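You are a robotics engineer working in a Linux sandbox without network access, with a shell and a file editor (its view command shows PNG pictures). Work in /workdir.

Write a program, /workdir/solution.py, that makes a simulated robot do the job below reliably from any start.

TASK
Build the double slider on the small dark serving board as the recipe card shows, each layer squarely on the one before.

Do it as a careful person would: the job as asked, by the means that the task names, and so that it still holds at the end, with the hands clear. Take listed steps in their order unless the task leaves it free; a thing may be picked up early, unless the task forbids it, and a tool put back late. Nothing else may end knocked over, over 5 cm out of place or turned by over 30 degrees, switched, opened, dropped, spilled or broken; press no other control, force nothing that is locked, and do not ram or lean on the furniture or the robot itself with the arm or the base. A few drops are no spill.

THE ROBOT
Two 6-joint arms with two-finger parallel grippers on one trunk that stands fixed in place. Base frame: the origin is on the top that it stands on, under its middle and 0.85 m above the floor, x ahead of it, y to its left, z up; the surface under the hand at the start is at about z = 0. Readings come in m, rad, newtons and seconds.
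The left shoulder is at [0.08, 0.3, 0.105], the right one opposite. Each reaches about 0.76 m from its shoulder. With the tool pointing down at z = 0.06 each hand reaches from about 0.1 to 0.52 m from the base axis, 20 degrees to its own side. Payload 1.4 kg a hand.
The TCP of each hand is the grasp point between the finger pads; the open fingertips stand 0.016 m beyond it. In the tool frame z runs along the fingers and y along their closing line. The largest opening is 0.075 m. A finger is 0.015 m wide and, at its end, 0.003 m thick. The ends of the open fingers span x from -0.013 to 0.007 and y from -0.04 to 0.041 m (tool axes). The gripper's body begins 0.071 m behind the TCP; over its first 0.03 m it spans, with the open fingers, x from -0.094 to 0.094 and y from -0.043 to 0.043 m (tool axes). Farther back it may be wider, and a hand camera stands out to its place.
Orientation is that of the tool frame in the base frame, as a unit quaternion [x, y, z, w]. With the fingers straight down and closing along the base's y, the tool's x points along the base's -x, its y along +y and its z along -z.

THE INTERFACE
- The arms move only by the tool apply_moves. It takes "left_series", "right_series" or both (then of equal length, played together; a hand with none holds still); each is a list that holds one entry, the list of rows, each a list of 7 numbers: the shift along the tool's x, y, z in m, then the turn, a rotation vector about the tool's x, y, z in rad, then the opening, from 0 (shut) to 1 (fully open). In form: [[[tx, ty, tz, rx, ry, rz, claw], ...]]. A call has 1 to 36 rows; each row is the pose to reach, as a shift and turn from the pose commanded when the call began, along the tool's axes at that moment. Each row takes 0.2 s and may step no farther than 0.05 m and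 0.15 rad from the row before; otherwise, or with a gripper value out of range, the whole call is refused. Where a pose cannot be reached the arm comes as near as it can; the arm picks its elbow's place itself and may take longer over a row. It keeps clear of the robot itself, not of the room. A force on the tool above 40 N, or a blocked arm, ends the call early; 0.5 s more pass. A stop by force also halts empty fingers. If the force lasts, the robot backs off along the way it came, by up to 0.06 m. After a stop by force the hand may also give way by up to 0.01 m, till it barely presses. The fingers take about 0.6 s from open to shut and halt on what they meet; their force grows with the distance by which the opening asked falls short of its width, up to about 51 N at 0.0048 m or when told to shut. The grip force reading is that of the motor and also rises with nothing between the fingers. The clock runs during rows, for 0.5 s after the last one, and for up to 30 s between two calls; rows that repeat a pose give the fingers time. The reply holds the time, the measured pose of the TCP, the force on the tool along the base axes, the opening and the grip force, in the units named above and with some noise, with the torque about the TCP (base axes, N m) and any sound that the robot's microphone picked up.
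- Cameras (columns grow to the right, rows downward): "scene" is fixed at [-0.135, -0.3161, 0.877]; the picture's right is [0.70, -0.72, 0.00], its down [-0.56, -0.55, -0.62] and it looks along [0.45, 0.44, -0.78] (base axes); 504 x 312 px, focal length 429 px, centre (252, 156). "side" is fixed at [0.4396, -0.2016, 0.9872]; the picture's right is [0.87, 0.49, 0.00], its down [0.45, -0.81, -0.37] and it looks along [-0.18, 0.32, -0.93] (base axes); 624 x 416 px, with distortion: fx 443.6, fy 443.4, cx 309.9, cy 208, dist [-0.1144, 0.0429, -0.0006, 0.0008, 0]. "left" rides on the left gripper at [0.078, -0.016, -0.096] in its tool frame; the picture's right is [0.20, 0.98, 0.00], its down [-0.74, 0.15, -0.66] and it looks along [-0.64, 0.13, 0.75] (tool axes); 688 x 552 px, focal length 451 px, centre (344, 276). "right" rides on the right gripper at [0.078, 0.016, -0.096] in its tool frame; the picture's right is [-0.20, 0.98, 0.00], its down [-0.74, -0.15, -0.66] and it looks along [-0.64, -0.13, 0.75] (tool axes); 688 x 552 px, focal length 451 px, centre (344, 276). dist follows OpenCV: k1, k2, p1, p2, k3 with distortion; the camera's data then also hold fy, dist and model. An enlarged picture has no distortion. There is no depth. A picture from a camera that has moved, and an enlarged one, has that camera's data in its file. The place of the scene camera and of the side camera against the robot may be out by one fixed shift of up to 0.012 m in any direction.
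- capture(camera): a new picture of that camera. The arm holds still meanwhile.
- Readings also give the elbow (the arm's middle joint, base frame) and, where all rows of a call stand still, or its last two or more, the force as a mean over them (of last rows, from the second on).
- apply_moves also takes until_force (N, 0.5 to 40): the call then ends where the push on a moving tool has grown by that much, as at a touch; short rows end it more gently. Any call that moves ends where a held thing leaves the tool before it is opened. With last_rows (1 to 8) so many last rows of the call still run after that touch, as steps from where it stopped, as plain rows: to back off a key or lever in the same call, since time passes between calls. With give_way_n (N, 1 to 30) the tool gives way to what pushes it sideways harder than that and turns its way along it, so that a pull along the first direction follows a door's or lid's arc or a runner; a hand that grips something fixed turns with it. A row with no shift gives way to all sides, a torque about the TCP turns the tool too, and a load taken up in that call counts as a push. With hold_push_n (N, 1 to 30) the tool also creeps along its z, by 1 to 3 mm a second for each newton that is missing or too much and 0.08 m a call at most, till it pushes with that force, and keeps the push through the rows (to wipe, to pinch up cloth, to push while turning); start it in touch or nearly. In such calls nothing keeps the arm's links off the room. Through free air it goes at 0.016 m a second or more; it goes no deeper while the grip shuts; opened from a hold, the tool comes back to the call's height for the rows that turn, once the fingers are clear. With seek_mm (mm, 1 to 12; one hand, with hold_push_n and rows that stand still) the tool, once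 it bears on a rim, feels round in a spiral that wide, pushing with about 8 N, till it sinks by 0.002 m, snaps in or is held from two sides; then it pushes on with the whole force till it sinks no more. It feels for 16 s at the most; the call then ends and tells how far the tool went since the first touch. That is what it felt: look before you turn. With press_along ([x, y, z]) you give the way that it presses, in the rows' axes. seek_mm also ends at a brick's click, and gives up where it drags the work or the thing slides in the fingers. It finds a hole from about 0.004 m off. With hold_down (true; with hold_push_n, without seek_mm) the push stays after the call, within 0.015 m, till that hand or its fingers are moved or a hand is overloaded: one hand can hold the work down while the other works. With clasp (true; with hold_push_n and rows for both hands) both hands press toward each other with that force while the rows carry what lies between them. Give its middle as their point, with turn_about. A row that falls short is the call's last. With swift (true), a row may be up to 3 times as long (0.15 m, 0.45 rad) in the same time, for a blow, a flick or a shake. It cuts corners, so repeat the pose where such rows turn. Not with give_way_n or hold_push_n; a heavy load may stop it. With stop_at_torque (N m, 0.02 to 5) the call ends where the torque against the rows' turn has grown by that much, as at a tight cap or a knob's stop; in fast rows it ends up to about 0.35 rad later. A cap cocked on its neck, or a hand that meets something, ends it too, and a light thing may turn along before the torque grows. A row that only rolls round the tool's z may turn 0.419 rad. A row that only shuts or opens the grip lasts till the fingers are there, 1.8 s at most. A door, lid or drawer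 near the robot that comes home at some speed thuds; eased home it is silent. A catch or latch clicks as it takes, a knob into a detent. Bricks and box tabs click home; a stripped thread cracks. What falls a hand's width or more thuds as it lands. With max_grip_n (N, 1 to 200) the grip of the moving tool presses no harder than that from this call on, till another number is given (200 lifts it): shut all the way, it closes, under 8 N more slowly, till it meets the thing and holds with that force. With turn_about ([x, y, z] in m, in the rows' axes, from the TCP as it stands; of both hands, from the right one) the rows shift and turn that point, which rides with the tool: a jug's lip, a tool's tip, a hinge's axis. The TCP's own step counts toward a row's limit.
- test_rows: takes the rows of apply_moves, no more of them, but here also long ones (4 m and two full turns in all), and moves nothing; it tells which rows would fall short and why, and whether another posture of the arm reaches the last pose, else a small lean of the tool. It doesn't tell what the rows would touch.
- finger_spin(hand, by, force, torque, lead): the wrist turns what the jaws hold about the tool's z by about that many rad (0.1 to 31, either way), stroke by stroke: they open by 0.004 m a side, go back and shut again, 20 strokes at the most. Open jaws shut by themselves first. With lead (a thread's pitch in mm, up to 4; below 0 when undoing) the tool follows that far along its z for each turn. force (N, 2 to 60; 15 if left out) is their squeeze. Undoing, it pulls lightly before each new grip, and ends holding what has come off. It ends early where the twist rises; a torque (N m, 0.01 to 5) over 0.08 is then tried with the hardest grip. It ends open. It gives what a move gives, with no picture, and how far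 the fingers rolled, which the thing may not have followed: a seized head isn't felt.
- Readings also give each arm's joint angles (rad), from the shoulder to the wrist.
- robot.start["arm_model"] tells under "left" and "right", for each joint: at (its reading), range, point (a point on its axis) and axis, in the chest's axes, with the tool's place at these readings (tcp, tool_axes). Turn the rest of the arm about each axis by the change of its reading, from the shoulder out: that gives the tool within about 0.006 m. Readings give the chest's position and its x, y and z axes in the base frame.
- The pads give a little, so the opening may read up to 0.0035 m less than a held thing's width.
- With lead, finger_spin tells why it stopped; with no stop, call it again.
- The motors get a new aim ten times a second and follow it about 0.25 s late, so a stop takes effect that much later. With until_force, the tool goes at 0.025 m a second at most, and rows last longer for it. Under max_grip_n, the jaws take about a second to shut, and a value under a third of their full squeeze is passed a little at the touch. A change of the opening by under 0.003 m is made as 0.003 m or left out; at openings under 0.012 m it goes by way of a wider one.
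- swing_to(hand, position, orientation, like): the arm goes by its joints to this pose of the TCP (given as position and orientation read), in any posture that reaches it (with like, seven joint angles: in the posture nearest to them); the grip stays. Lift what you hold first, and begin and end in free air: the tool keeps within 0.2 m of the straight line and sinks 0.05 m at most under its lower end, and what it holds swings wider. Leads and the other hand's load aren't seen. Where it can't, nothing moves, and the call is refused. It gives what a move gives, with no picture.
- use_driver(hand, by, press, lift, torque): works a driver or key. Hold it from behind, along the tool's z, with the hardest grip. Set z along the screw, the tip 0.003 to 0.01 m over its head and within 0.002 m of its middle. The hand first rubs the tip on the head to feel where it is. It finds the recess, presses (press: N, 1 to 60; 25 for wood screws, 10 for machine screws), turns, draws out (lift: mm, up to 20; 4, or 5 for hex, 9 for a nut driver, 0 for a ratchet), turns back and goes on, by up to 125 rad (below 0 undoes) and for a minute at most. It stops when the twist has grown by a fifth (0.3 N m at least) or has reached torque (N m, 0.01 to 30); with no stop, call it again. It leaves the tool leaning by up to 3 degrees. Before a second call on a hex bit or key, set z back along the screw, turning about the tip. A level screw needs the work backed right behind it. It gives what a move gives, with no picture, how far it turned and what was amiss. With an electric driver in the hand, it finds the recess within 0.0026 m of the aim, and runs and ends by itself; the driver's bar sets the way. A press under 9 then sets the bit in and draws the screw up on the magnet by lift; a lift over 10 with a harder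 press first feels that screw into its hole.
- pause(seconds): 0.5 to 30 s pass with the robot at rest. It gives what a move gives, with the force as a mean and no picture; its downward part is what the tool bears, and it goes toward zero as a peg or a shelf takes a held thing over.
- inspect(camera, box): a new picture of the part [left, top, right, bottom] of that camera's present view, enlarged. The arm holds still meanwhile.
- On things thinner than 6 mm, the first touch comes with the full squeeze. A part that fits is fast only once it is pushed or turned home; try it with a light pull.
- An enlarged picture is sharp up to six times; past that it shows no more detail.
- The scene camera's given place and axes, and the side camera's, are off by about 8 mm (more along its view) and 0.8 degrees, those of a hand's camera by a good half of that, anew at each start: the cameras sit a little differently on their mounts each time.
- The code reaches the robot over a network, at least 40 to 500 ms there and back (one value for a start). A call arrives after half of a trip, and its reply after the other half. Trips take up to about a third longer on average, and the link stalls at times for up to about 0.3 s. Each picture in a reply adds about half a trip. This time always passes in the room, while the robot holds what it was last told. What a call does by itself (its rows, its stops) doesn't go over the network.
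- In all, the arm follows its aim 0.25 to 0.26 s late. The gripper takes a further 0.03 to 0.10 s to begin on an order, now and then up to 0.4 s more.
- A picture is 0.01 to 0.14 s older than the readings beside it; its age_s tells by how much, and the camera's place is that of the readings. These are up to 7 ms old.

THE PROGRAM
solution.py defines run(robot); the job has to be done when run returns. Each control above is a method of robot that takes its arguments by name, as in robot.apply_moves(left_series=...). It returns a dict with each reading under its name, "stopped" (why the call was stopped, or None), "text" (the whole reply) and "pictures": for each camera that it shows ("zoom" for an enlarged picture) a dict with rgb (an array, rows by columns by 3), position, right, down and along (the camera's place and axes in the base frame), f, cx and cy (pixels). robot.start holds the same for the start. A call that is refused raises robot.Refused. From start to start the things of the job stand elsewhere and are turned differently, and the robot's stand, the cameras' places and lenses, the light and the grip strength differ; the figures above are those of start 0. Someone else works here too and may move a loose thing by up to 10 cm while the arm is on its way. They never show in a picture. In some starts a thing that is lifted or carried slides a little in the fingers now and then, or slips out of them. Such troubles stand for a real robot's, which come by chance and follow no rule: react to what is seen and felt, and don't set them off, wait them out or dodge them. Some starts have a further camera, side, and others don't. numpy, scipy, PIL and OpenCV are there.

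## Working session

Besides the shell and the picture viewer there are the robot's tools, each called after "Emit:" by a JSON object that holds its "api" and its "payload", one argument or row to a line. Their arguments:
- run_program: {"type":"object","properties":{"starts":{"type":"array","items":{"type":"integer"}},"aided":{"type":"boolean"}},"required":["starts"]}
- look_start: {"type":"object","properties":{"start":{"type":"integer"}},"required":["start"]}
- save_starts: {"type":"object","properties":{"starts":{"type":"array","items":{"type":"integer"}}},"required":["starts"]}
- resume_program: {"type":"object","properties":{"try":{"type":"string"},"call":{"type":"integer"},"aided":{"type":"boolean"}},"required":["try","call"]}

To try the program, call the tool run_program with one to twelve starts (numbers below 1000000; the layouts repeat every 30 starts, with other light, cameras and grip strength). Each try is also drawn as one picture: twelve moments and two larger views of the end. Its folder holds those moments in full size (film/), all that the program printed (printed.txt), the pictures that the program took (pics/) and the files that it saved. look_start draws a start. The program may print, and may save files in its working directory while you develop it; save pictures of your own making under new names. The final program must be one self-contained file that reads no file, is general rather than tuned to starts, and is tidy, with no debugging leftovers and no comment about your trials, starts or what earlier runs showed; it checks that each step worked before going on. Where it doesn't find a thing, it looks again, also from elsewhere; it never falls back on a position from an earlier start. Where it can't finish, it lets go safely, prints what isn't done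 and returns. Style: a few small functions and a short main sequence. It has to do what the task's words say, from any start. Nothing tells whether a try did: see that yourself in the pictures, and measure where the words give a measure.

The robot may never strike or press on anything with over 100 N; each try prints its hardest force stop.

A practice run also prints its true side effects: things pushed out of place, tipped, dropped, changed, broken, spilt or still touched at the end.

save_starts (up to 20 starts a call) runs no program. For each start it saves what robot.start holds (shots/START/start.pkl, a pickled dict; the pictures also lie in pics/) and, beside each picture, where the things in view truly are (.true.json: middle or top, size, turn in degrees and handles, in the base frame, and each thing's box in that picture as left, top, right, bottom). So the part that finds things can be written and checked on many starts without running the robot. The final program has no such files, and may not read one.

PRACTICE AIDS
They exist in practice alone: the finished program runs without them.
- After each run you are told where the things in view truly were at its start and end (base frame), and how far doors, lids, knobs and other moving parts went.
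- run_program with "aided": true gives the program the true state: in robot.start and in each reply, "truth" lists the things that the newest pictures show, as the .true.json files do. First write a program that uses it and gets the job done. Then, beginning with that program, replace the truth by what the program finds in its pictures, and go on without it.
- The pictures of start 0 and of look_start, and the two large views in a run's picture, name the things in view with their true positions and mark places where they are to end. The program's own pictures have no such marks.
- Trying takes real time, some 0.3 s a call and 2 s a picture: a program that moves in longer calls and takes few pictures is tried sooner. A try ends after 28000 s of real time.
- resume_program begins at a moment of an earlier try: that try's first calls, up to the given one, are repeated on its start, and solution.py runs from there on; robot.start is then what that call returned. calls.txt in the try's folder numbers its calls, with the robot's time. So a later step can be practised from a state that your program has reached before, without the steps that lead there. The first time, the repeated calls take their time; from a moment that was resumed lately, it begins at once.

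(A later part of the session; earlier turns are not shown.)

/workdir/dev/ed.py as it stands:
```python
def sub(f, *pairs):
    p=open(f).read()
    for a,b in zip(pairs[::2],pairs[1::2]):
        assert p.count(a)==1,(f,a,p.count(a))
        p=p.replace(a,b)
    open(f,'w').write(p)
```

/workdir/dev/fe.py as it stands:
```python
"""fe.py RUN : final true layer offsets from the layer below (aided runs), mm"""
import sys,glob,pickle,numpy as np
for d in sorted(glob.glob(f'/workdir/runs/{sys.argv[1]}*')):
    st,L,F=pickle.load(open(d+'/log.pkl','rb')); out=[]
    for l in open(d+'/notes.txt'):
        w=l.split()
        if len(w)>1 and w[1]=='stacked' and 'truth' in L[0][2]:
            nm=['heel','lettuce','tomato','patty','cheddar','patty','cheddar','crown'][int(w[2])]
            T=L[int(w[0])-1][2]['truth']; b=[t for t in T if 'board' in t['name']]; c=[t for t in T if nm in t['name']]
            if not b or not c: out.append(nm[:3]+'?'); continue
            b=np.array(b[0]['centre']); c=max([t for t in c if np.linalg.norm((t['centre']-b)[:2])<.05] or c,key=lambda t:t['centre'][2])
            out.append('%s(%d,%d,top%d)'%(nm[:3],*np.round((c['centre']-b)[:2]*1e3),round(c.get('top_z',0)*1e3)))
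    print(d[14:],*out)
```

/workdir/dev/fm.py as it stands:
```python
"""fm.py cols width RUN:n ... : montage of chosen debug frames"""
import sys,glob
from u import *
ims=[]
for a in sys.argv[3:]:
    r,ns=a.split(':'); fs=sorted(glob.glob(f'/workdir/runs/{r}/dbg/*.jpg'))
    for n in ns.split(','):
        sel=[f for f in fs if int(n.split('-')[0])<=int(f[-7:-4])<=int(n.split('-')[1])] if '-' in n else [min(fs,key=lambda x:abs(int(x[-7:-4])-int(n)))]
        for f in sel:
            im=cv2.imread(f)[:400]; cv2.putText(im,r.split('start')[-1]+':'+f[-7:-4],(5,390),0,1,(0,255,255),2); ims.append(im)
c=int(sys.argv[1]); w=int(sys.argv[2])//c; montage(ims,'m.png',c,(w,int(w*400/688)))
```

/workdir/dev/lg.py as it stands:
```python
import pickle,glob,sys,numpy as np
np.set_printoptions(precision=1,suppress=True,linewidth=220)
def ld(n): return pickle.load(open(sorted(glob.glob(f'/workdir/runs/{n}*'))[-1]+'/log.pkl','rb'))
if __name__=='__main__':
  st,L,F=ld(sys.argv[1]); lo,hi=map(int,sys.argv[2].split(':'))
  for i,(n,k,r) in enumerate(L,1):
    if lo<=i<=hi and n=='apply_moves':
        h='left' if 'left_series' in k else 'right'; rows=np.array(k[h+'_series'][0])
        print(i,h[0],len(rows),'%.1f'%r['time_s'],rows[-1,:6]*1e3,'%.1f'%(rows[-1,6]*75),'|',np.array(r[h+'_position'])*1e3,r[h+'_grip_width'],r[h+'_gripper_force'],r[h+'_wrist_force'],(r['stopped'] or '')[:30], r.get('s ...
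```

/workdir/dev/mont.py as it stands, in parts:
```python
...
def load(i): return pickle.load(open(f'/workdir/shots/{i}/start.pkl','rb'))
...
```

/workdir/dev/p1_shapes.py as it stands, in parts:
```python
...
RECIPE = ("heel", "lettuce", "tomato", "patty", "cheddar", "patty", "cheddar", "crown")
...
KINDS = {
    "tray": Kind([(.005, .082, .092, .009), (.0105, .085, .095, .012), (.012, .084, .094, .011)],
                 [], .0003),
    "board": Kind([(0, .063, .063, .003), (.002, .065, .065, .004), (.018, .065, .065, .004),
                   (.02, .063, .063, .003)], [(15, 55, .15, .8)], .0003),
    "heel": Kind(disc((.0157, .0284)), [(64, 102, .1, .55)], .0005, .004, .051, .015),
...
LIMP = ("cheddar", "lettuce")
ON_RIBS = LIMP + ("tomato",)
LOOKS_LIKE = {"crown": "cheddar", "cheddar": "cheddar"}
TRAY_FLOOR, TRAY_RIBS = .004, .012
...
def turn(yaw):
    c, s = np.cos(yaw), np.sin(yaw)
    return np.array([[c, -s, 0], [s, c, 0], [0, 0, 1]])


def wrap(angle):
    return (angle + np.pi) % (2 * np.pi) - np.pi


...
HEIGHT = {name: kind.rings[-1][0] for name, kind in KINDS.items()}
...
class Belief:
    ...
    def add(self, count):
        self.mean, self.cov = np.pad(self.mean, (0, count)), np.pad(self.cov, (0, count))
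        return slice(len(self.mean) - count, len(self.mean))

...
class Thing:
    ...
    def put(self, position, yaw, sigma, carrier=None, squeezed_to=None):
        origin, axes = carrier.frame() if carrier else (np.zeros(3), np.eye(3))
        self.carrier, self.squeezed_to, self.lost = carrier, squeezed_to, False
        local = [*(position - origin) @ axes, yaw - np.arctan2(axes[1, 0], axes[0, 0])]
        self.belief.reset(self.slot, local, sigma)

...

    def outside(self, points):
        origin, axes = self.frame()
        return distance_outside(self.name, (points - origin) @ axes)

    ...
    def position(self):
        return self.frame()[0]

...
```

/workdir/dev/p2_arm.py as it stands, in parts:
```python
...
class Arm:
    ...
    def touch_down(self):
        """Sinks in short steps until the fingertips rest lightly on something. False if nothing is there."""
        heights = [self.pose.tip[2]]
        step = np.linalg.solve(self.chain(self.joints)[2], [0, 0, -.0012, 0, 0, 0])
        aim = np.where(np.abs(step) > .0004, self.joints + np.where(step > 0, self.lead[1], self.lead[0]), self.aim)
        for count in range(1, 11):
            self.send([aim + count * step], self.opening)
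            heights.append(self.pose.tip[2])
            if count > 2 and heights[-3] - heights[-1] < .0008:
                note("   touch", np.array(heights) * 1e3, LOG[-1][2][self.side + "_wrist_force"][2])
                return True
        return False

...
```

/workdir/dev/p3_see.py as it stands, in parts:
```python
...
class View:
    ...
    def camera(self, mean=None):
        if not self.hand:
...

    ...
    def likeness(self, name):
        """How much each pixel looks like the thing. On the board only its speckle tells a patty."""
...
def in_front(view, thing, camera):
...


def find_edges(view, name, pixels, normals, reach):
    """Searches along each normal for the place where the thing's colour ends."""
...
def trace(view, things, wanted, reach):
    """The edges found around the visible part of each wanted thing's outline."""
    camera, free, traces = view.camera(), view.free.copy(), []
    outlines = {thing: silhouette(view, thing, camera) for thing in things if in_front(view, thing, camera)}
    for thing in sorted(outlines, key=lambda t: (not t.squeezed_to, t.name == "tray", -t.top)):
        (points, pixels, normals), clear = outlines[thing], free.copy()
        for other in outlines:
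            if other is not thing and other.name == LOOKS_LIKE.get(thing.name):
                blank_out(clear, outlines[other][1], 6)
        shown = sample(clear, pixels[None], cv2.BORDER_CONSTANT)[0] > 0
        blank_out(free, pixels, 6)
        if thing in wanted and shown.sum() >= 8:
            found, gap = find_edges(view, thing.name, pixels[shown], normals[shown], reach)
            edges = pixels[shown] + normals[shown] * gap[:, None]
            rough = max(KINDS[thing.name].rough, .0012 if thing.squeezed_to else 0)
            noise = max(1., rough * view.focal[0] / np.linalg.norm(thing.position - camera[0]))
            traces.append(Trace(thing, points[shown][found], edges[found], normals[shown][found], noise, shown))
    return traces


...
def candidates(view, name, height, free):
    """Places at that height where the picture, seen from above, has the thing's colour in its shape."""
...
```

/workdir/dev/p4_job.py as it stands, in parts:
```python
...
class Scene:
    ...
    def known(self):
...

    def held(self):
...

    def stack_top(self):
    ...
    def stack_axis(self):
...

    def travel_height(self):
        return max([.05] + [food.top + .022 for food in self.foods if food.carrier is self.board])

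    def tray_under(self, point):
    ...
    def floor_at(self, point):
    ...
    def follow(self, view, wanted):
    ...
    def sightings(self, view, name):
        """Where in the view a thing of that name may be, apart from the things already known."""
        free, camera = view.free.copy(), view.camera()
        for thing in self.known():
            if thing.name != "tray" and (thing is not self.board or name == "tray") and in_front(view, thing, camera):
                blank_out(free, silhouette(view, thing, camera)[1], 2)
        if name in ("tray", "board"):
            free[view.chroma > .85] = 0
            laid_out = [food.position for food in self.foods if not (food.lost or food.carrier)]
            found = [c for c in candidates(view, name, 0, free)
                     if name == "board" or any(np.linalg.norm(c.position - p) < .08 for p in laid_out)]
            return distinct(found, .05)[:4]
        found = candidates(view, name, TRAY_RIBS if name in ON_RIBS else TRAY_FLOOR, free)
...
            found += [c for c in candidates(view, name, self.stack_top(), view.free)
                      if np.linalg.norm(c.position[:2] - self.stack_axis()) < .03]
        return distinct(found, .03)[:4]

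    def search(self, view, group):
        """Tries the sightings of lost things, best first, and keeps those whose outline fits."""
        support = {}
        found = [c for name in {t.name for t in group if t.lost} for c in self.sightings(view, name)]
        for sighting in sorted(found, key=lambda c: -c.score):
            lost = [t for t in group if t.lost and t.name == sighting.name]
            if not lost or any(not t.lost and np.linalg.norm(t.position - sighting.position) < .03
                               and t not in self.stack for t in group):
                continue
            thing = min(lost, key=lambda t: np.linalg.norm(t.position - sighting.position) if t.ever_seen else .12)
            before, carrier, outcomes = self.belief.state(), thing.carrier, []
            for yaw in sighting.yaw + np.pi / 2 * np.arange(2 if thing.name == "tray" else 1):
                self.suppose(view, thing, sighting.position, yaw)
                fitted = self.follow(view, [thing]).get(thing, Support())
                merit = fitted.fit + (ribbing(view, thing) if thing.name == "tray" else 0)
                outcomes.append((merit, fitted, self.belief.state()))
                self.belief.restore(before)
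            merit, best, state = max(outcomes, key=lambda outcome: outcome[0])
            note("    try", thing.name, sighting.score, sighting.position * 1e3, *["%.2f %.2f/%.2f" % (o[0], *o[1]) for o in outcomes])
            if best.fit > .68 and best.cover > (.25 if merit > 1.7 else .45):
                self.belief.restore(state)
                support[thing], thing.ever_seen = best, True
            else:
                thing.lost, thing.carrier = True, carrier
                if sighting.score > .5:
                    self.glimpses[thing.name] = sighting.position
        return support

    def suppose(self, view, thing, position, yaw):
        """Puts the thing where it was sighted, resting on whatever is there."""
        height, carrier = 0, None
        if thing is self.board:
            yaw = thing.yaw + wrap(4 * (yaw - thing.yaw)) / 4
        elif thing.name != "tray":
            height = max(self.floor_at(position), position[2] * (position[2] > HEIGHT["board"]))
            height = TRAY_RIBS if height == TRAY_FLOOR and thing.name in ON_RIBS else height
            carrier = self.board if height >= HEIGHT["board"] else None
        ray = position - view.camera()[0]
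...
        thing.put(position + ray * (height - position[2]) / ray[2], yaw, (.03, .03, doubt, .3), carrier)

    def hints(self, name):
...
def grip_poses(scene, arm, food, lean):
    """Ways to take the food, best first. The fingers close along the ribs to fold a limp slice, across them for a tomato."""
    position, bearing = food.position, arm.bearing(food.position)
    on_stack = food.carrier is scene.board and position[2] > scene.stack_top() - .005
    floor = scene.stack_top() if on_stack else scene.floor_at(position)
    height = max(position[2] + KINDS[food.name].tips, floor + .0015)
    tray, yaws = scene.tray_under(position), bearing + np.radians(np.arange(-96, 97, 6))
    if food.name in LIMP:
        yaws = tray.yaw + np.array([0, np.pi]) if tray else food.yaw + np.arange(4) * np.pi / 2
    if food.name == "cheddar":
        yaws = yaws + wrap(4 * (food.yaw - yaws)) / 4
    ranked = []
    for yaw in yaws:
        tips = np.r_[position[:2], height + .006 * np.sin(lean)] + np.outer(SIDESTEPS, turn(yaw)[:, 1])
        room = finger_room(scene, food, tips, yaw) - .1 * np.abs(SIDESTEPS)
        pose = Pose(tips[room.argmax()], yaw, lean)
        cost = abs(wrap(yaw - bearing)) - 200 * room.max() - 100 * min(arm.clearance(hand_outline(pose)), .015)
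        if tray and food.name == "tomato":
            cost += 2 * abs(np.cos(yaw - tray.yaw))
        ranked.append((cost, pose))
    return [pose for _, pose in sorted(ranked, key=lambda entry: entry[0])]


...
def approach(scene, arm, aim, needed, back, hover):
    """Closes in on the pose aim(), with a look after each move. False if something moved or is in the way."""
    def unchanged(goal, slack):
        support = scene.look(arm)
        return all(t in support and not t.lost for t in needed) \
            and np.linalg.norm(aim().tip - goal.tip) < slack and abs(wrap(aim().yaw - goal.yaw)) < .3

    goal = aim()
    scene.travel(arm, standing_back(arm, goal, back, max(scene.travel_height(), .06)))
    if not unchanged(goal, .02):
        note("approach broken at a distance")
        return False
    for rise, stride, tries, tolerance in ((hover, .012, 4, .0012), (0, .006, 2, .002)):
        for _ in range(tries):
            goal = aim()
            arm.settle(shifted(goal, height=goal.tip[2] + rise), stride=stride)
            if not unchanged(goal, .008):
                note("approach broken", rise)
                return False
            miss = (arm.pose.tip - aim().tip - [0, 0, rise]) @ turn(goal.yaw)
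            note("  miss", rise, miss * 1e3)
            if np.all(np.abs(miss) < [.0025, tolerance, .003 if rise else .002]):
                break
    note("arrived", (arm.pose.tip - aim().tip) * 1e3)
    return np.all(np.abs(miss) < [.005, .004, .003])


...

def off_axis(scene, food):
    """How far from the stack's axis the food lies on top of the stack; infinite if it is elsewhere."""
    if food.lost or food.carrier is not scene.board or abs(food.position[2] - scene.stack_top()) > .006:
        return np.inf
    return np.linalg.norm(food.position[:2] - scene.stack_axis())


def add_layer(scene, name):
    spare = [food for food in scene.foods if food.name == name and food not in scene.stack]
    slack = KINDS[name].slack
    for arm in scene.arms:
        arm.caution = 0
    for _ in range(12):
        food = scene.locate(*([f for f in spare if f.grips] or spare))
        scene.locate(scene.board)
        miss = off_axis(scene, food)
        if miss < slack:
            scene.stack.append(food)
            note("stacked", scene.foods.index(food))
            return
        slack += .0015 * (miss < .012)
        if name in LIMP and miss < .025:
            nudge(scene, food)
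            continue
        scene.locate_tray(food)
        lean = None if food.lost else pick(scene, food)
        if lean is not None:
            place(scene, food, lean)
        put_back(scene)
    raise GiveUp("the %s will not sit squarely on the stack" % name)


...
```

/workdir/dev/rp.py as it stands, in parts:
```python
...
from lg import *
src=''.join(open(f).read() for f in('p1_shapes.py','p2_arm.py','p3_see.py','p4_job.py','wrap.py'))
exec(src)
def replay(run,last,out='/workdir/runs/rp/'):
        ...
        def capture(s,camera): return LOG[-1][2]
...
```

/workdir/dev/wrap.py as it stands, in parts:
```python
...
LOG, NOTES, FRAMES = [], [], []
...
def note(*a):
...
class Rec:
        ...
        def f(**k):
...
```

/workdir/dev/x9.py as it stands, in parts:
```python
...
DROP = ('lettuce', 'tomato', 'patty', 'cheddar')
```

```bash
cd /workdir/dev; python3 sm.py 033 | sed -E 's/<([0-9]+) DROP (...)[a-z]* ([0-9.]{4})[^>]*>/DROP\3/g; s/<([0-9]+) nudge \[([^]]*)\][^>]*>/\1:N(\2)/g; s/<([0-9]+) nudged \[([^]]*)\]>/->(\2)/g; s/approach broken/AB/g'
```

```text
033_start1 Shee 
  5 hee r0.00/0.0 m d T0,-0,-3 H-1,0,-3 m d R-2,0,-3 P-1,-2,20 Slet 
  34 let l0.15/-0.9 m d T0,0,-0 H0,0,0 DROP0.60 58:GONE-let <58 AB at a distance> 
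  58 let l0.15/-0.3 m m d {75 stopped in row 3 (left hand): the held} T-1,0,-0 77:GONE-che 77:GONE-che H-1,0,0 m d R-1,0,0 P6,1,34 88:N(5.2 1.7) m m d ->(2. 4.3) 
  105 tom l0.00/0.9 108:GONE-che m d T-0,-0,-1 H-0,0,-1 DROP0.70 123:GONE-tom <123 AB at a distance> Stom Sgli 
  130 tom l0.00/-0.6 m d T0,-0,-2 H1,-0,-2 m m m d R2,0,2 P3,-3,38 
  163 pat r0.00/-0.0 m m d T-1,0,-2 H-3,0,-2 DROP0.62 189:GONE-pat <189 AB 0.012> Spat 
  194 pat r0.00/0.0 m m d T-3,0,-4 H-4,0,-3 m d R-5,0,-1 P-1,2,46 
  223 che l0.15/-0.4 m d T-0,-0,-0 H-0,-0,0 DROP0.45 243:GONE-che <243 AB at a distance> 
  243 che l0.15/-0.2 m d <264 no touch> 
  264 che l0.15/-0.2 m d <283 no touch> 
  283 che l0.15/-0.2 m m d <302 no touch> 
  302 che l0.15/-0.2 m d <321 no touch> 
  321 che l0.15/-0.2 m m d T-4,0,0 H-4,0,0 343:GONE-che <343 AB at a distance> 
  343 che l0.15/-0.2 m d <360 no touch> 
  360 che l0.15/-0.2 m d {378 stopped in row 1 (left hand): the held} T-0,0,-0 H-0,-0,0 m d R-0,-0,0 P8,1,59 391:N(7.1 1.6) m m d ->(6.6 2.6) 
  409 pat r0.00/0.2 m m d T-0,-0,-2 H-3,0,-2 DROP0.16 436:GONE-pat <436 AB 0.012> Spat 
  441 pat r0.00/-0.2 m d T-0,0,-1 H-1,-0,-1 m d R-2,-0,2 P-1,-2,62 
  465 che l0.15/-0.6 m d T-1,-0,0 H-1,-0,0 DROP0.68 492:GONE-che <492 AB 0.012> Sche Sgli 
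  499 che l0.15/-0.2 504:GONE-boa m m d T0,-0,-0 514:GONE-che H0,-0,-0 Sche 
  519 che l0.15/0.0 m m d T0,-0,0 H0,0,-0 m d R0,0,0 P5,-0,74 
  547 cro r0.05/0.2 m m m d T-0,-0,-3 H-1,0,-2 m m m d R-1,-0,-1 P2,2,76
033_start14 Shee Sboa 
  9 hee r0.00/0.0 m d T2,-0,-4 H0,-0,-4 m d R-0,-0,-3 P1,0,20 Slet 
  33 let r0.15/1.1 m d T1,0,-0 H1,-0,0 DROP0.27 53:GONE-let <53 AB at a distance> Slet Slet Slet Slet Slet Sgli Slet Slet Slet Slet Slet Slet Slet Slet Slet Slet Slet Slet
033_start3 Shee Sboa 
  9 hee r0.00/0.2 m d d T-1,-0,-5 H-2,-0,-5 m m d R-3,-0,-4 P0,-1,20 Slet 
  47 let l0.15/-1.0 m d T-0,0,-0 H-0,0,0 DROP0.27 70:GONE-let <70 AB at a distance> Slet 
  75 let l0.15/-0.8 m m d T-1,0,-0 H-1,0,0 m m d d R-1,-0,0 118:GONE-let P-10,11,20 
  118 let r0.15/-1.2 m d {132 stopped in row 1 (right hand): the hel} T-0,-0,0 H-0,0,-0 136:GONE-che m d R-0,0,-0 P-6,-11,35 145:N( -5.5 -11. ) m d ->( -5.6 -13.1) 157:N( -5.6 -13.1) m d ->( -5. -14.4) 171:N( -5. -14.4) m d ->( -4.9 -15. ) 182:N( -4.9 -15. ) m d ->( -4.8 -15.1) 195:N( -4.8 -15.1) m d ->( -4.7 -15.6) 207:N( -4.7 -15.6) m d ->( -4.6 -15.5) 220:N( -4.6 -15.5) m d ->( -4.6 -15.3) 234:N( -4.6 -15.3) m m d ->( -4.7 -15.6) 249:N( -4.7 -15.6) m d ->( -4.6 -15.6)
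033_start7 Shee Sboa 
  9 hee r0.00/0.3 m d T0,-0,-4 H-1,0,-4 m m d R-2,0,-4 P-0,-0,20 Slet 
  38 let l0.15/-1.1 m m d T-0,-0,0 H-0,0,0 DROP0.27 61:GONE-let <61 AB at a distance> Slet 
  66 let l0.15/-0.9 m d T-0,0,0 H-0,-0,-0 m m d R-0,-0,-0 P2,-0,35 
  103 tom l0.10/0.6 m m d T-0,-0,-4 H0,0,-4 DROP0.25 127:GONE-tom <127 AB at a distance> Stom 
  132 tom l0.10/0.1 135:GONE-che m d T1,0,-2 H2,0,-1 146:GONE-tom <146 AB at a distance> Stom 
  151 tom l0.10/0.0 m m d {163 stopped in row 3 (left hand): the held} T-1,0,-2 H-4,0,-3 167:GONE-tom <167 AB at a distance> Stom 
  172 tom l0.10/-0.6 m d T1,0,-3 {185 stopped in row 2 (left hand): the held} H1,-0,-3 188:GONE-tom <188 AB at a distance> Stom 
  193 tom l0.10/-1.0 m d T-0,-0,-1 H-1,-0,-0 m m m d R-0,-0,2 P1,-2,38 
  226 pat r0.00/-0.0 m d T-0,-0,-3 H-2,0,-3 DROP0.22 246:GONE-pat <246 AB at a distance> Spat 
  251 pat r0.00/0.0 m d T1,-0,-3 H0,-0,-2 m m d R-0,-0,-1 P0,-2,46 
  279 che l0.15/-0.7 m d T-2,0,0 H-2,-0,-0 DROP0.69 302:GONE-che <302 AB at a distance> 
  302 che l0.15/-0.2 m m m m d d 
  329 che l0.15/-0.1 336:GONE-boa 336:GONE-che <336 AB 0.008603> Sche Sgli Sche 
  346 che r0.15/1.3 355:GONE-tra m m m m d d Stra 
  379 che l0.15/0.1 386:GONE-boa m m d {396 stopped in row 2 (left hand): the held} T-2,0,-0 H-2,-0,-0 m 408:GONE-che <408 AB 0.012> Sche 
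  414 che l0.15/0.1 418:GONE-boa m m m m d T-5,0,0 H-5,-0,-0 m d R-5,-0,-0 P7,-4,59 456:N( 7. -0.3) m m d d ->(6.7 0.4) 
  476 pat r0.00/-0.0 m m m d T6,-0,-1 H3,0,-2 DROP0.17 508:GONE-pat <508 AB 0.012> Spat 
  513 pat r0.00/0.0 m m d T1,0,-2 H-2,-0,-3 m d R-3,-0,-2 P0,0,62 
  542 che l0.15/-0.5 m d d T-1,-0,0 H-1,-0,-0 DROP0.60 567:GONE-che <567 AB at a distance> 
  567 che l0.15/-0.1 m m m m 590:GONE-che d 594:GONE-che d 
  594 che l0.15/0.0 m m m m d d 
  621 che l0.15/0.0 m m m d d 
  642 che l0.15/0.0 m m d {660 stopped in row 2 (left hand): the held} T-0,-0,-0 H-0,-0,-0 m d d R-0,-0,-0 P-1,0,74 
  679 cro r0.00/0.5 m m m d T-1,-0,-2 H-1,-0,-2 m m d R-0,-0,-0 P4,1,76
```

```bash
cd /workdir/dev; ls ../runs/033_start3/dbg | tr '\n' ' '; python3 fm.py 5 1800 033_start3:70,75,84,91,98,108,114,118,122,128,136,140,145,151 033_start14:53,56,59,63,66; grep "try let" ../runs/033_start14/notes.txt | head -12;  sed -n '/^114 /,/^118 plan/p' ../runs/033_start3/notes.txt | cut -c1-150
```

```text
005.jpg 009.jpg 012.jpg 016.jpg 020.jpg 023.jpg 026.jpg 028.jpg 032.jpg 035.jpg 038.jpg 041.jpg 047.jpg 050.jpg 054.jpg 056.jpg 065.jpg 070.jpg 075.jpg 078.jpg 082.jpg 086.jpg 088.jpg 097.jpg 099.jpg 103.jpg 107.jpg 111.jpg 115.jpg 118.jpg 122.jpg 126.jpg 128.jpg 134.jpg 136.jpg 138.jpg 142.jpg 145.jpg 148.jpg 151.jpg 153.jpg 157.jpg 160.jpg 163.jpg 165.jpg 171.jpg 174.jpg 176.jpg 178.jpg 182.jpg 185.jpg 187.jpg 189.jpg 195.jpg 198.jpg 200.jpg 203.jpg 207.jpg 210.jpg 212.jpg 216.jpg 220.jpg 223.jpg 225.jpg 229.jpg 234.jpg 237.jpg 240.jpg 242.jpg 244.jpg 249.jpg 252.jpg 255.jpg 258.jpg 262.jpg 33     try lettuce 0.9837082 [154. -22.  12.] 0.98 0.98/1.00
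72     try lettuce 0.5286414 [236. -92.  12.] 0.66 0.66/1.00
93     try lettuce 0.3994315 [ 232. -102.   12.] 0.81 0.81/0.35
```

View /workdir/dev/m.png

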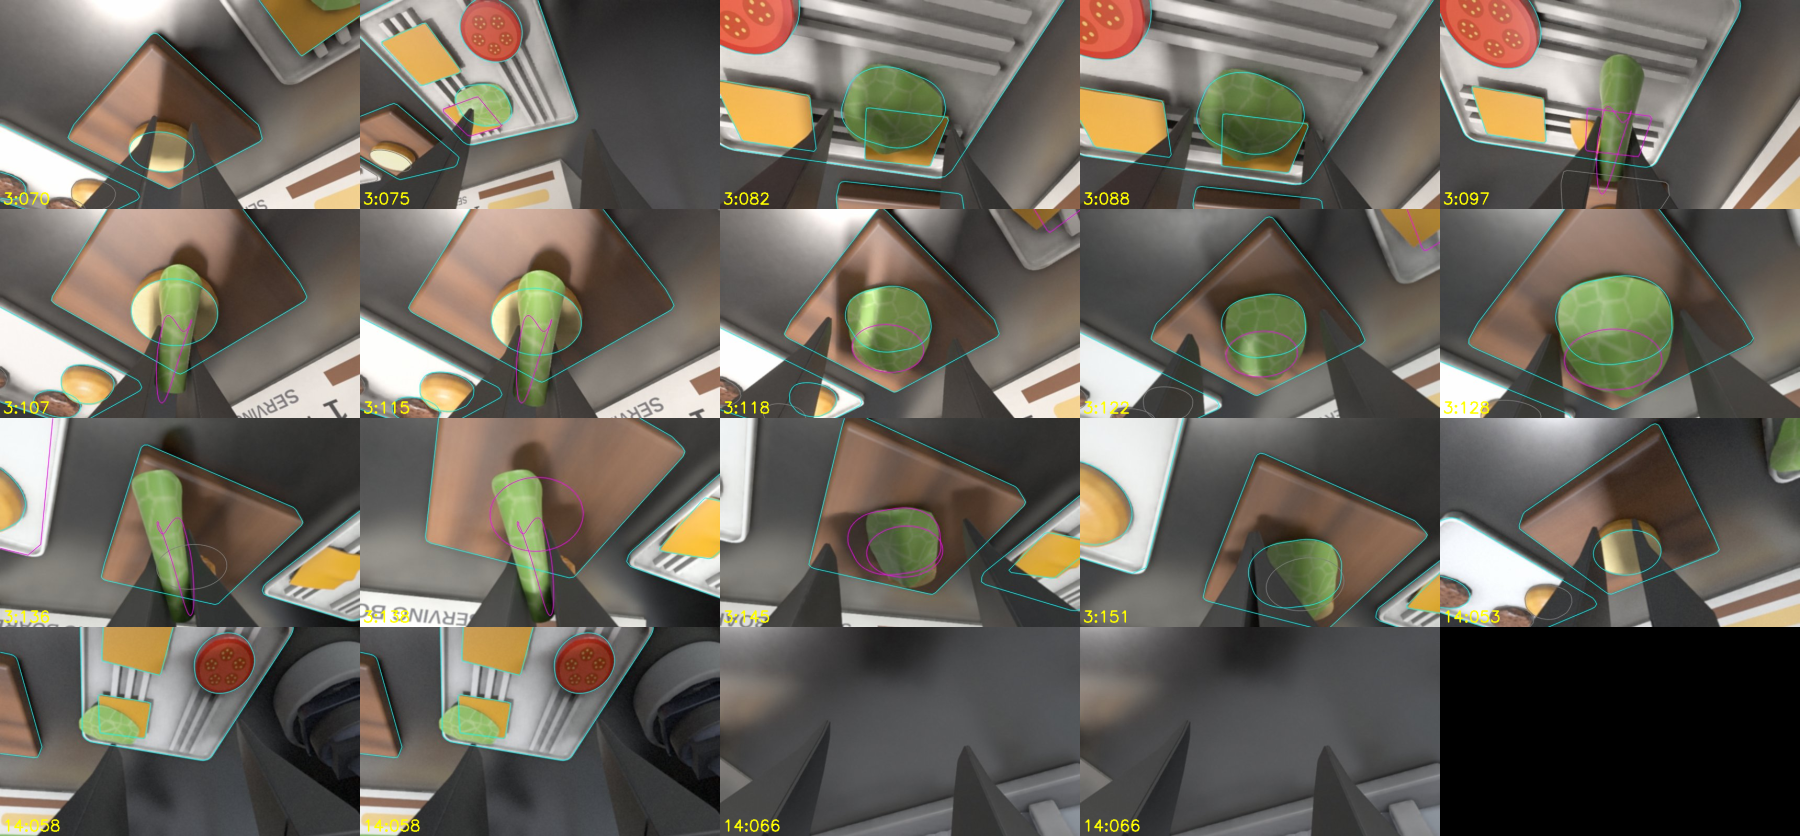

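```bash
cd /workdir/dev; cat > mv.py <<'E'
import sys,glob,pickle,numpy as np,os
for run in sys.argv[1:]:
  for d in sorted(glob.glob(f'/workdir/runs/{run}*')):
    if not os.path.exists(d+'/log.pkl'): continue
    try: st,L,F=pickle.load(open(d+'/log.pkl','rb'))
    except Exception: continue
    if 'truth' not in st: continue
    last={t['name']:(0,np.array(t['centre'])) for t in st['truth']}; out=[]
    for i,(n,k,r) in enumerate(L,1):
        for t in r.get('truth') or []:
            if any(w in t['name'] for w in('board','tray','card')):
                c=np.array(t['centre'])
                if t['name'] in last and np.linalg.norm(c-last[t['name']][1])>.008: out.append('%s %d-%d %.0fmm'%(t['name'][:9],last[t['name']][0],i,1e3*np.linalg.norm(c-last[t['name']][1])))
                last[t['name']]=(i,c)
    if out: print(d[14:],*out,sep=' | ')
E
python3 mv.py 01 02 03; grep -l "GONE-boa\|GONE-hee" ../runs/02[4-6]*/notes.txt ../runs/03[02]*/notes.txt | while read f; do echo $f $(grep -o "^[0-9]* .*GONE-[a-z]*" $f | sed -E 's/ .*GONE-/:/' | tr '\n' ' '); done
```

```text
011_start7 | garnish t 108-109 30mm | garnish t 110-111 167mm | garnish t 112-113 136mm | garnish t 116-117 140mm
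012_start5 | garnish t 30-31 33mm | garnish t 32-33 117mm | garnish t 33-34 113mm | garnish t 35-36 29mm | garnish t 52-53 31mm | garnish t 54-55 116mm | garnish t 55-56 115mm | garnish t 57-58 31mm | garnish t 72-73 32mm | garnish t 74-75 118mm | garnish t 75-76 114mm | garnish t 77-78 29mm | garnish t 93-94 33mm | garnish t 95-96 115mm | garnish t 96-97 113mm | garnish t 98-99 30mm | garnish t 113-114 31mm | garnish t 115-116 118mm | garnish t 116-117 115mm | garnish t 118-119 32mm | garnish t 135-136 33mm | garnish t 137-138 119mm | garnish t 138-139 118mm | garnish t 140-141 33mm | garnish t 155-156 32mm | garnish t 157-158 119mm | garnish t 158-159 117mm | garnish t 160-161 32mm
012_start7 | garnish t 31-32 31mm | garnish t 33-34 121mm | garnish t 34-35 116mm | garnish t 36-37 29mm | garnish t 53-54 32mm | garnish t 55-56 119mm | garnish t 56-57 115mm | garnish t 58-59 29mm | garnish t 74-75 32mm | garnish t 76-77 117mm | garnish t 77-78 116mm | garnish t 79-80 30mm | garnish t 95-96 34mm | garnish t 97-98 104mm | garnish t 221-222 11mm
016_start7 | garnish t 101-102 14mm | garnish t 117-118 11mm
017_start35 | garnish t 95-96 25mm | garnish t 96-97 147mm | garnish t 97-98 143mm | garnish t 99-100 24mm
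017_start7 | garnish t 106-107 28mm | garnish t 107-108 154mm | garnish t 108-109 148mm | garnish t 110-111 32mm
033_start7 | serving b 332-333 9mm | serving b 410-411 8mm
../runs/024_start5/notes.txt 20:board 54:tomato
../runs/024_start6/notes.txt 43:board
```

```bash
cd /workdir/dev; python3 - <<'E'
import pickle,glob,numpy as np,os
np.set_printoptions(precision=0,suppress=True)
for d in sorted(glob.glob('/workdir/runs/02[0-6]*')+glob.glob('/workdir/runs/03[02]*')):
    st,L,F=pickle.load(open(d+'/log.pkl','rb')); last={}; out=[]
    for n,side,tool,ths in F:
        cnt={}
        for nm,p,yaw,car in ths:
            k=cnt[nm]=cnt.get(nm,0)+1
            if nm in('patty','cheddar','tray'): continue
            if nm in last and car==last[nm][2] and car=='NoneType' and np.linalg.norm((p-last[nm][1])[:2])>.025: out.append('%s %d-%d %s'%(nm,last[nm][0],n,(p-last[nm][1])[:2]*1e3))
            last[nm]=(n,p,car)
    if out: print(d[14:],'truth' in st,*out,sep=' | ')
E
grep -il "someone\|moved" ../runs/*/printed.txt ../runs/*/calls.txt | head
```

```text
024_start5 | False | board 18-28 [67. 34.]
024_start6 | False | board 41-43 [ 40. -27.]
../runs/005_start19/printed.txt
```

```bash
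cd /workdir/dev; python3 - <<'E'
from ed import sub
sub('p4_job.py',
'''        for thing in self.known():
            if thing.name != "tray" and (thing is not self.board or name == "tray") and in_front(view, thing, camera):
                blank_out''','''        for thing in self.known() * (name not in UNMISTAKABLE):
            if thing.name != "tray" and (thing is not self.board or name == "tray") and in_front(view, thing, camera):
                blank_out''',
'''        height, carrier = 0, None
        if thing is self.board:
            yaw = thing.yaw + wrap(4 * (yaw - thing.yaw)) / 4
        elif thing.name != "tray":
            height = max(self.floor_at(position), position[2] * (position[2] > HEIGHT["board"]))
            height = TRAY_RIBS if height == TRAY_FLOOR and thing.name in ON_RIBS else height
            carrier = self.board if height >= HEIGHT["board"] else None
        ray = position - view.camera()[0]
        doubt = .004 if thing.grips else .0004 * (thing.name in RECIPE) + .0001
        thing.put(position + ray * (height - position[2]) / ray[2], yaw, (.03, .03, doubt, .3), carrier)
''','''        def at(level):
            ray = position - view.camera()[0]
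            return position + ray * (level - position[2]) / ray[2]

        height = 0
        if thing is self.board:
            yaw = thing.yaw + wrap(4 * (yaw - thing.yaw)) / 4
        elif thing.grips and self.over_stack(at(self.stack_top())):
            height = self.stack_top()
        elif thing.name != "tray":
            height = self.floor_at(position)
            height = TRAY_RIBS if height == TRAY_FLOOR and thing.name in ON_RIBS else height
        doubt = .004 if thing.grips else .0004 * (thing.name in RECIPE) + .0001
        thing.put(at(height), yaw, (.03, .03, doubt, .3), self.board if height > TRAY_RIBS else None)
''',
'''    def travel_height(self):''','''    def over_stack(self, point):
        return not self.board.lost and np.linalg.norm(point[:2] - self.stack_axis()) < .035

    def travel_height(self):''',
'''        if self.stack and not self.board.lost and not self.held() and any(f.grips for f in self.foods if f.name == name):
            found += [c for c in candidates(view, name, self.stack_top(), view.free)
                      if np.linalg.norm(c.position[:2] - self.stack_axis()) < .03]
''','''        if any(food.grips and food.lost for food in self.foods if food.name == name):
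            found += [c for c in candidates(view, name, self.stack_top(), view.free) if self.over_stack(c.position)]
''',
'''    on_stack = food.carrier is scene.board and position[2] > scene.stack_top() - .005
    floor = scene.stack_top() if on_stack else scene.floor_at(position)
''','''    floor = scene.stack_top() if scene.over_stack(position) else scene.floor_at(position)
''',
'''def off_axis(scene, food):
    """How far from the stack's axis the food lies on top of the stack; infinite if it is elsewhere."""
    if food.lost or food.carrier is not scene.board or abs(food.position[2] - scene.stack_top()) > .006:
        return np.inf
    return np.linalg.norm(food.position[:2] - scene.stack_axis())


''','',
'''        miss = off_axis(scene, food)
''','''        if food.lost:
            continue
        miss = np.linalg.norm(food.position[:2] - scene.stack_axis())
''',
'''        slack += .0015 * (miss < .012)
        if name in LIMP and miss < .025:
''','''        slack += .0015 * (miss < .02)
        if name in LIMP and scene.over_stack(food.position):
''')
sub('p1_shapes.py','LOOKS_LIKE =','UNMISTAKABLE = ("lettuce", "tomato")\nLOOKS_LIKE =',
'''    def outside(self, points):''','''    def roughness(self):
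        """How far its outline may stray from its shape. Each further fold creases a slice more."""
        if self.squeezed_to:
            return max(KINDS[self.name].rough, .0012)
        return KINDS[self.name].rough + .001 * (self.name in LIMP) * min(self.grips, 2)

    def outside(self, points):''')
sub('p3_see.py','''            found, gap = find_edges(view, thing.name, pixels[shown], normals[shown], reach)
            edges = pixels[shown] + normals[shown] * gap[:, None]
            rough = max(KINDS[thing.name].rough, .0012 if thing.squeezed_to else 0)
            noise = max(1., rough * view.focal[0] / np.linalg.norm(thing.position - camera[0]))
''','''            noise = max(1., thing.roughness() * view.focal[0] / np.linalg.norm(thing.position - camera[0]))
            found, gap = find_edges(view, thing.name, pixels[shown], normals[shown], max(reach, int(1.5 * noise)))
            edges = pixels[shown] + normals[shown] * gap[:, None]
''')
sub('p2_arm.py','for count in range(1, 11):','for count in range(1, 17):')
E
cat rp.py
```

```text
"""perception replay with grips: rp.py RUN last [first printed]"""
import sys,os,shutil,glob
from lg import *
src=''.join(open(f).read() for f in('p1_shapes.py','p2_arm.py','p3_see.py','p4_job.py','wrap.py'))
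exec(src)
def replay(run,last,out='/workdir/runs/rp/'):
    global OUT
    st,L,F=ld(run); OUT=out; shutil.rmtree(out,ignore_errors=True); os.makedirs(out); LOG.clear(); NOTES.clear()
    ev=[l.split() for l in open(sorted(glob.glob(f'/workdir/runs/{run}*'))[-1]+'/notes.txt')]
    ev=[w for w in ev if len(w)>1 and w[1] in('taken','release','stacked')]
    class R:
        start=st
        def capture(s,camera): return LOG[-1][2]
    sc=Scene(R())
    for n,k,r in L[:last]:
        LOG.append((n,k,r))
        if n=='apply_moves': sc.busy=sc.arms['right_series' in k]; sc.busy.read(r)
        elif n=='capture' and k['camera'] in('left','right'): sc.look(sc.arms[k['camera']=='right'])
        for w in ev:
            if int(w[0])==len(LOG):
                f=sc.foods[int(w[-1])]
                if w[1]=='taken': sc.grasp(sc.busy,f)
                elif w[1]=='release': sc.release(f)
                else: sc.stack.append(f); note('stacked',f.name,f.lost,sc.belief.mean[f.slot]*1e3)
    return sc
if __name__=='__main__':
    sc=replay(sys.argv[1],int(sys.argv[2])); print('\n'.join(l for l in NOTES if int(l.split()[0])>=int((sys.argv+[0])[3]) and 'fill 0' != l[-6:]))
```

```bash
cd /workdir/dev; sed -i "s/elif w\[1\]=='release': sc.release(f)/elif w[1]=='release': sc.lay_on_stack(f,f.position); sc.taken=None/; s/else: sc.stack.append(f); note('stacked',f.name,f.lost,sc.belief.mean\[f.slot\]\*1e3)/else: sc.stack.append(f); note('stacked',f.name,f.lost,(f.position-np.r_[sc.stack_axis(),0])*1e3)/" rp.py
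cat > rq.py <<'E'
from rp import *
import rp
for run,last,first in (('033_start3',122,115),('033_start14',60,53)):
    sc=replay(run,last); print('\n'.join(l for l in NOTES if int(l.split()[0])>=first and 'fill' not in l)); f=sc.foods[1]; print(f.lost,f.position*1e3,sc.stack_axis()*1e3)
    print([t['centre'] for t in LOG[-1][2]['truth'] if 'lett' in t['name'] or 'heel' in t['name']])
for run in('032_start48','032_start44','026_start15'):
    sc=replay(run,999); print(run,*[l for l in NOTES if 'stacked' in l or 'GONE' in l],sep='\n')
E
python3 rq.py; python3 fe.py 032_start48; python3 fe.py 032_start44; python3 fe.py 026_start15
```

```text
115   look l let 0.11/0.55 hee 0.71/0.67 cro 1.00/0.30 boa 0.89/0.58 pat 1.00/0.28 tra 0.83/0.23
118   look l let 0.52/1.00 cro 0.92/0.34 boa 0.78/0.85 che 0.00/0.12 tra 0.79/0.29
122   look r let 0.51/1.00 boa 0.96/0.81 che 0.00/0.13 tra 0.92/0.17
False [326.8 -55.5  35.1] [332.1 -58.9]
[[0.333, -0.062, 0.028], [0.319, -0.047, 0.035]]
53   look r hee 1.00/0.27 boa 0.95/0.72 pat 0.85/0.50 tra 0.97/0.29 GONE-lettuce 0.00/0.66
58   look r tom 0.92/1.00 boa 0.88/0.27 che 1.00/0.53 che 0.62/1.00 tra 0.96/0.56
True [ 121.9 -120.2  123.3] [ 340.6 -187.2]
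[[0.335, -0.188, 0.028], [0.224, -0.086, 0.016]]
032_start48
37 stacked heel False [ 0.  0. 20.]
136 stacked lettuce False [ 7.4  6.2 35.1]
172 stacked tomato False [ 2.  -1.1 37.5]
197 stacked patty False [ 0.4  0.6 46.1]
232 stacked cheddar False [-0.8 -0.8 58.8]
267 stacked patty False [ 1.6  1.6 60.9]
309 stacked cheddar False [ 1.2 -1.6 73.4]
341 stacked crown False [ 4.2  2.5 75.5]
032_start44
35 stacked heel False [ 0.   0.  19.7]
89 stacked lettuce False [ 3.4 -0.8 33.6]
121 stacked tomato False [ 3.   0.7 36.7]
147 stacked patty False [ 2.8  1.9 43.9]
182 stacked cheddar False [ 4.8  1.  56.4]
211 stacked patty False [ 1.2 -1.2 58.9]
260 stacked cheddar False [ 7.1  0.6 72. ]
283 stacked crown False [ 0.3  0.1 74. ]
026_start15
31 stacked heel False [ 0.   0.  19.9]
85 stacked lettuce False [  6.  -10.5  35.8]
139 stacked tomato False [ 2.7 -0.4 37.8]
163 stacked patty False [-1.9  1.6 46.6]
197 stacked cheddar False [ 3.3 -2.6 59.8]
221 stacked patty False [-0.9  0.7 61.6]
274 stacked cheddar False [ 3.  -1.6 74.1]
305 stacked crown False [ 4.1  3.9 76.1]
032_start48 hee(1,1,top36) let(1,4,top41) tom(2,1,top46) pat(2,2,top59) che(0,0,top62) pat(2,5,top74) che(2,0,top77) cro(2,3,top103)
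032_start44 hee(0,0,top36) let(1,-1,top40) tom(2,1,top46) pat(2,2,top59) che(3,0,top62) pat(-2,1,top74) che(4,0,top77) cro(-1,-1,top103)
026_start15 hee(0,0,top36) let(6,-11,top39) tom(2,0,top46) pat(-1,0,top59) che(4,-4,top61) pat(0,1,top74) che(2,-2,top76) cro(2,3,top103)
```

```bash
cd /workdir/dev; cat > rq.py <<'E'
import rp
from rp import *
sc=replay('033_start14',100); print('\n'.join(l for l in NOTES if int(l.split()[0])>=58 and 'fill' not in l and ('let' in l)))
sc=replay('033_start14',58)
arm=sc.arms[1]; v=sc.cameras[arm].capture(False); sc.follow(v,sc.known())
print(candidates(v,'lettuce',.012,v.free), sc.sightings(v,'lettuce'))
cv2.imwrite('m.png',np.hstack([v.rgb[...,::-1],np.dstack([v.likeness('lettuce')*255]*2+[v.free*100])]).astype(np.uint8))
E
python3 rq.py
```

```text
[Candidate(score=np.float32(0.88797504), name='lettuce', position=array([ 0.2, -0.1,  0. ]), yaw=np.float64(0.0)), Candidate(score=np.float32(0.8977612), name='lettuce', position=array([ 0.2, -0.1,  0. ]), yaw=np.float64(0.15707963267948966)), Candidate(score=np.float32(0.8880626), name='lettuce', position=array([ 0.2, -0.1,  0. ]), yaw=np.float64(0.3141592653589793)), Candidate(score=np.float32(0.8802392), name='lettuce', position=array([ 0.2, -0.1,  0. ]), yaw=np.float64(0.47123889803846897)), Candidate(score=np.float32(0.87430125), name='lettuce', position=array([ 0.2, -0.1,  0. ]), yaw=np.float64(0.6283185307179586)), Candidate(score=np.float32(0.87298), name='lettuce', position=array([ 0.2, -0.1,  0. ]), yaw=np.float64(0.7853981633974483)), Candidate(score=np.float32(0.86527807), name='lettuce', position=array([ 0.2, -0.1,  0. ]), yaw=np.float64(0.9424777960769379)), Candidate(score=np.float32(0.86918736), name='lettuce', position=array([ 0.2, -0.1,  0. ]), yaw=np.float64(1.0995574287564276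)), Candidate(score=np.float32(0.87733495), name='lettuce', position=array([ 0.2, -0.1,  0. ]), yaw=np.float64(1.2566370614359172)), Candidate(score=np.float32(0.89198136), name='lettuce', position=array([ 0.2, -0.1,  0. ]), yaw=np.float64(1.413716694115407))] [Candidate(score=np.float32(0.8977612), name='lettuce', position=array([ 0.2, -0.1,  0. ]), yaw=np.float64(0.15707963267948966))]
```

View /workdir/dev/m.png

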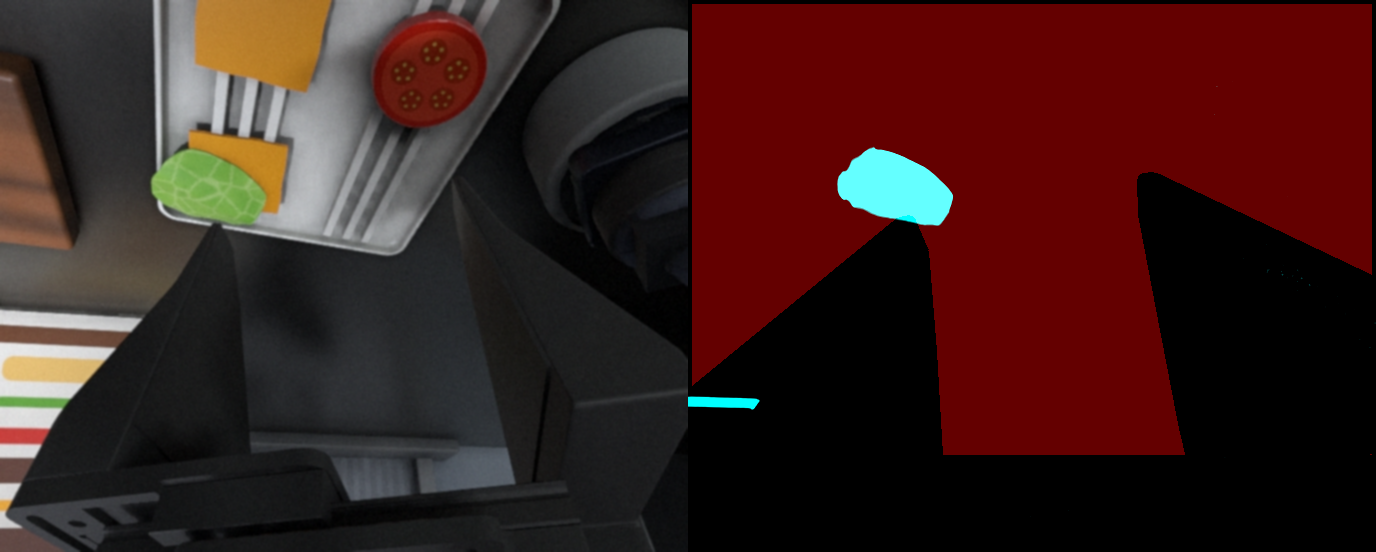

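```bash
cd /workdir/dev; python3 - <<'E'
from ed import sub
sub('p4_job.py','''            if not lost or any(not t.lost and np.linalg.norm(t.position - sighting.position) < .03
                               and t not in self.stack for t in group):
                continue
''','''            claimed = any(not t.lost and t not in self.stack and np.linalg.norm(t.position - sighting.position) < .03
                          for t in group)
            if not lost or claimed and sighting.name not in UNMISTAKABLE:
                continue
''')
sub('p3_see.py','t.name == "tray", -t.top)):','t.name == "tray", -t.top - .003 * bool(t.grips))):')
E
cat > rq.py <<'E'
from rp import *
sc=replay('033_start14',60); print('\n'.join(l for l in NOTES if int(l.split()[0])>=58 and 'fill' not in l and ('let' in l))); print(sc.foods[1].position*1e3)
E
python3 rq.py
cat > x10.py <<'E'

_approach, _place, RNG, DONE = approach, place, [], set()
def shove(scene, thing):
    rng = RNG[0]; a = rng.uniform(0, 6.28); d = rng.uniform(.02, .1) * np.array([np.cos(a), np.sin(a), 0]); y = rng.uniform(-.35, .35)
    group = [thing]
    if thing is not scene.board and rng.random() < .6 and scene.tray_under(thing.position):
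        tray = scene.tray_under(thing.position)
        group = [tray] + [f for f in scene.foods if not f.lost and not f.carrier and tray.outside(f.position) < 0]
    c = group[0].position
    for t in group:
        m = scene.belief.mean[t.slot]; m[:3] = c + turn(y) @ (m[:3] - c) + d; m[3] += y
    note('DROP', 'shv', 0.001 + len(group), [t.name for t in group], d * 1e3, y)

def approach(scene, arm, aim, needed, back, hover):
    if not RNG: RNG.append(np.random.default_rng(int(abs(arm.robot.start['left_position'][0]) * 1e4)))
    return _approach(scene, arm, aim, needed, back, hover)

_pick = pick
def pick(scene, food):
    if not RNG: RNG.append(np.random.default_rng(int(abs(scene.robot.start['left_position'][0]) * 1e4)))
    if food not in DONE and RNG[0].random() < .6: shove(scene, food)
    DONE.add(food)
    try: return _pick(scene, food)
    except GiveUp: 
        note('DROP', 'unreachable', 0.001); food.lost = True; return None

def place(scene, food, lean):
    if food.grips == 1 and food.name not in LIMP + ('heel',) and RNG[0].random() < .5:
        d = RNG[0].normal(0, 1, 2); d *= RNG[0].uniform(.008, .014) / np.linalg.norm(d)
        old = scene.offset_in_hand; scene.offset_in_hand = lambda f: old(f) + np.r_[d, 0]
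        note('DROP', 'mis', 0.001, d * 1e3); _place(scene, food, lean); del scene.offset_in_hand
        return
    if food.grips == 1 and RNG[0].random() < .4: shove(scene, scene.board)
    _place(scene, food, lean)
E
sh build.sh p1_shapes.py p2_arm.py p3_see.py p4_job.py x10.py
cat > sm.sh <<'E'
python3 sm.py $1 | sed -E 's/<([0-9]+) DROP (...)[a-z]* ([0-9.]{3,5})[^>]*>/*\2\3/g; s/<([0-9]+) nudge \[([^]]*)\][^>]*>/\1:N(\2)/g; s/<([0-9]+) nudged \[([^]]*)\]>/->(\2)/g; s/approach broken/AB/g; s/ at a distance//g; s/\{[0-9]+ stopped in row [0-9]+ \([a-z]+ hand\): the held?\}/{left}/g'
E
```

```text
58     try lettuce 0.8976416 [234. -80.  12.] 0.89 0.89/0.86
58   look r tom 0.92/1.00 boa 0.88/0.27 che 1.00/0.53 che 0.62/1.00 tra 0.96/0.56 let 0.89/0.86
[235.6 -79.2  11.1]
```

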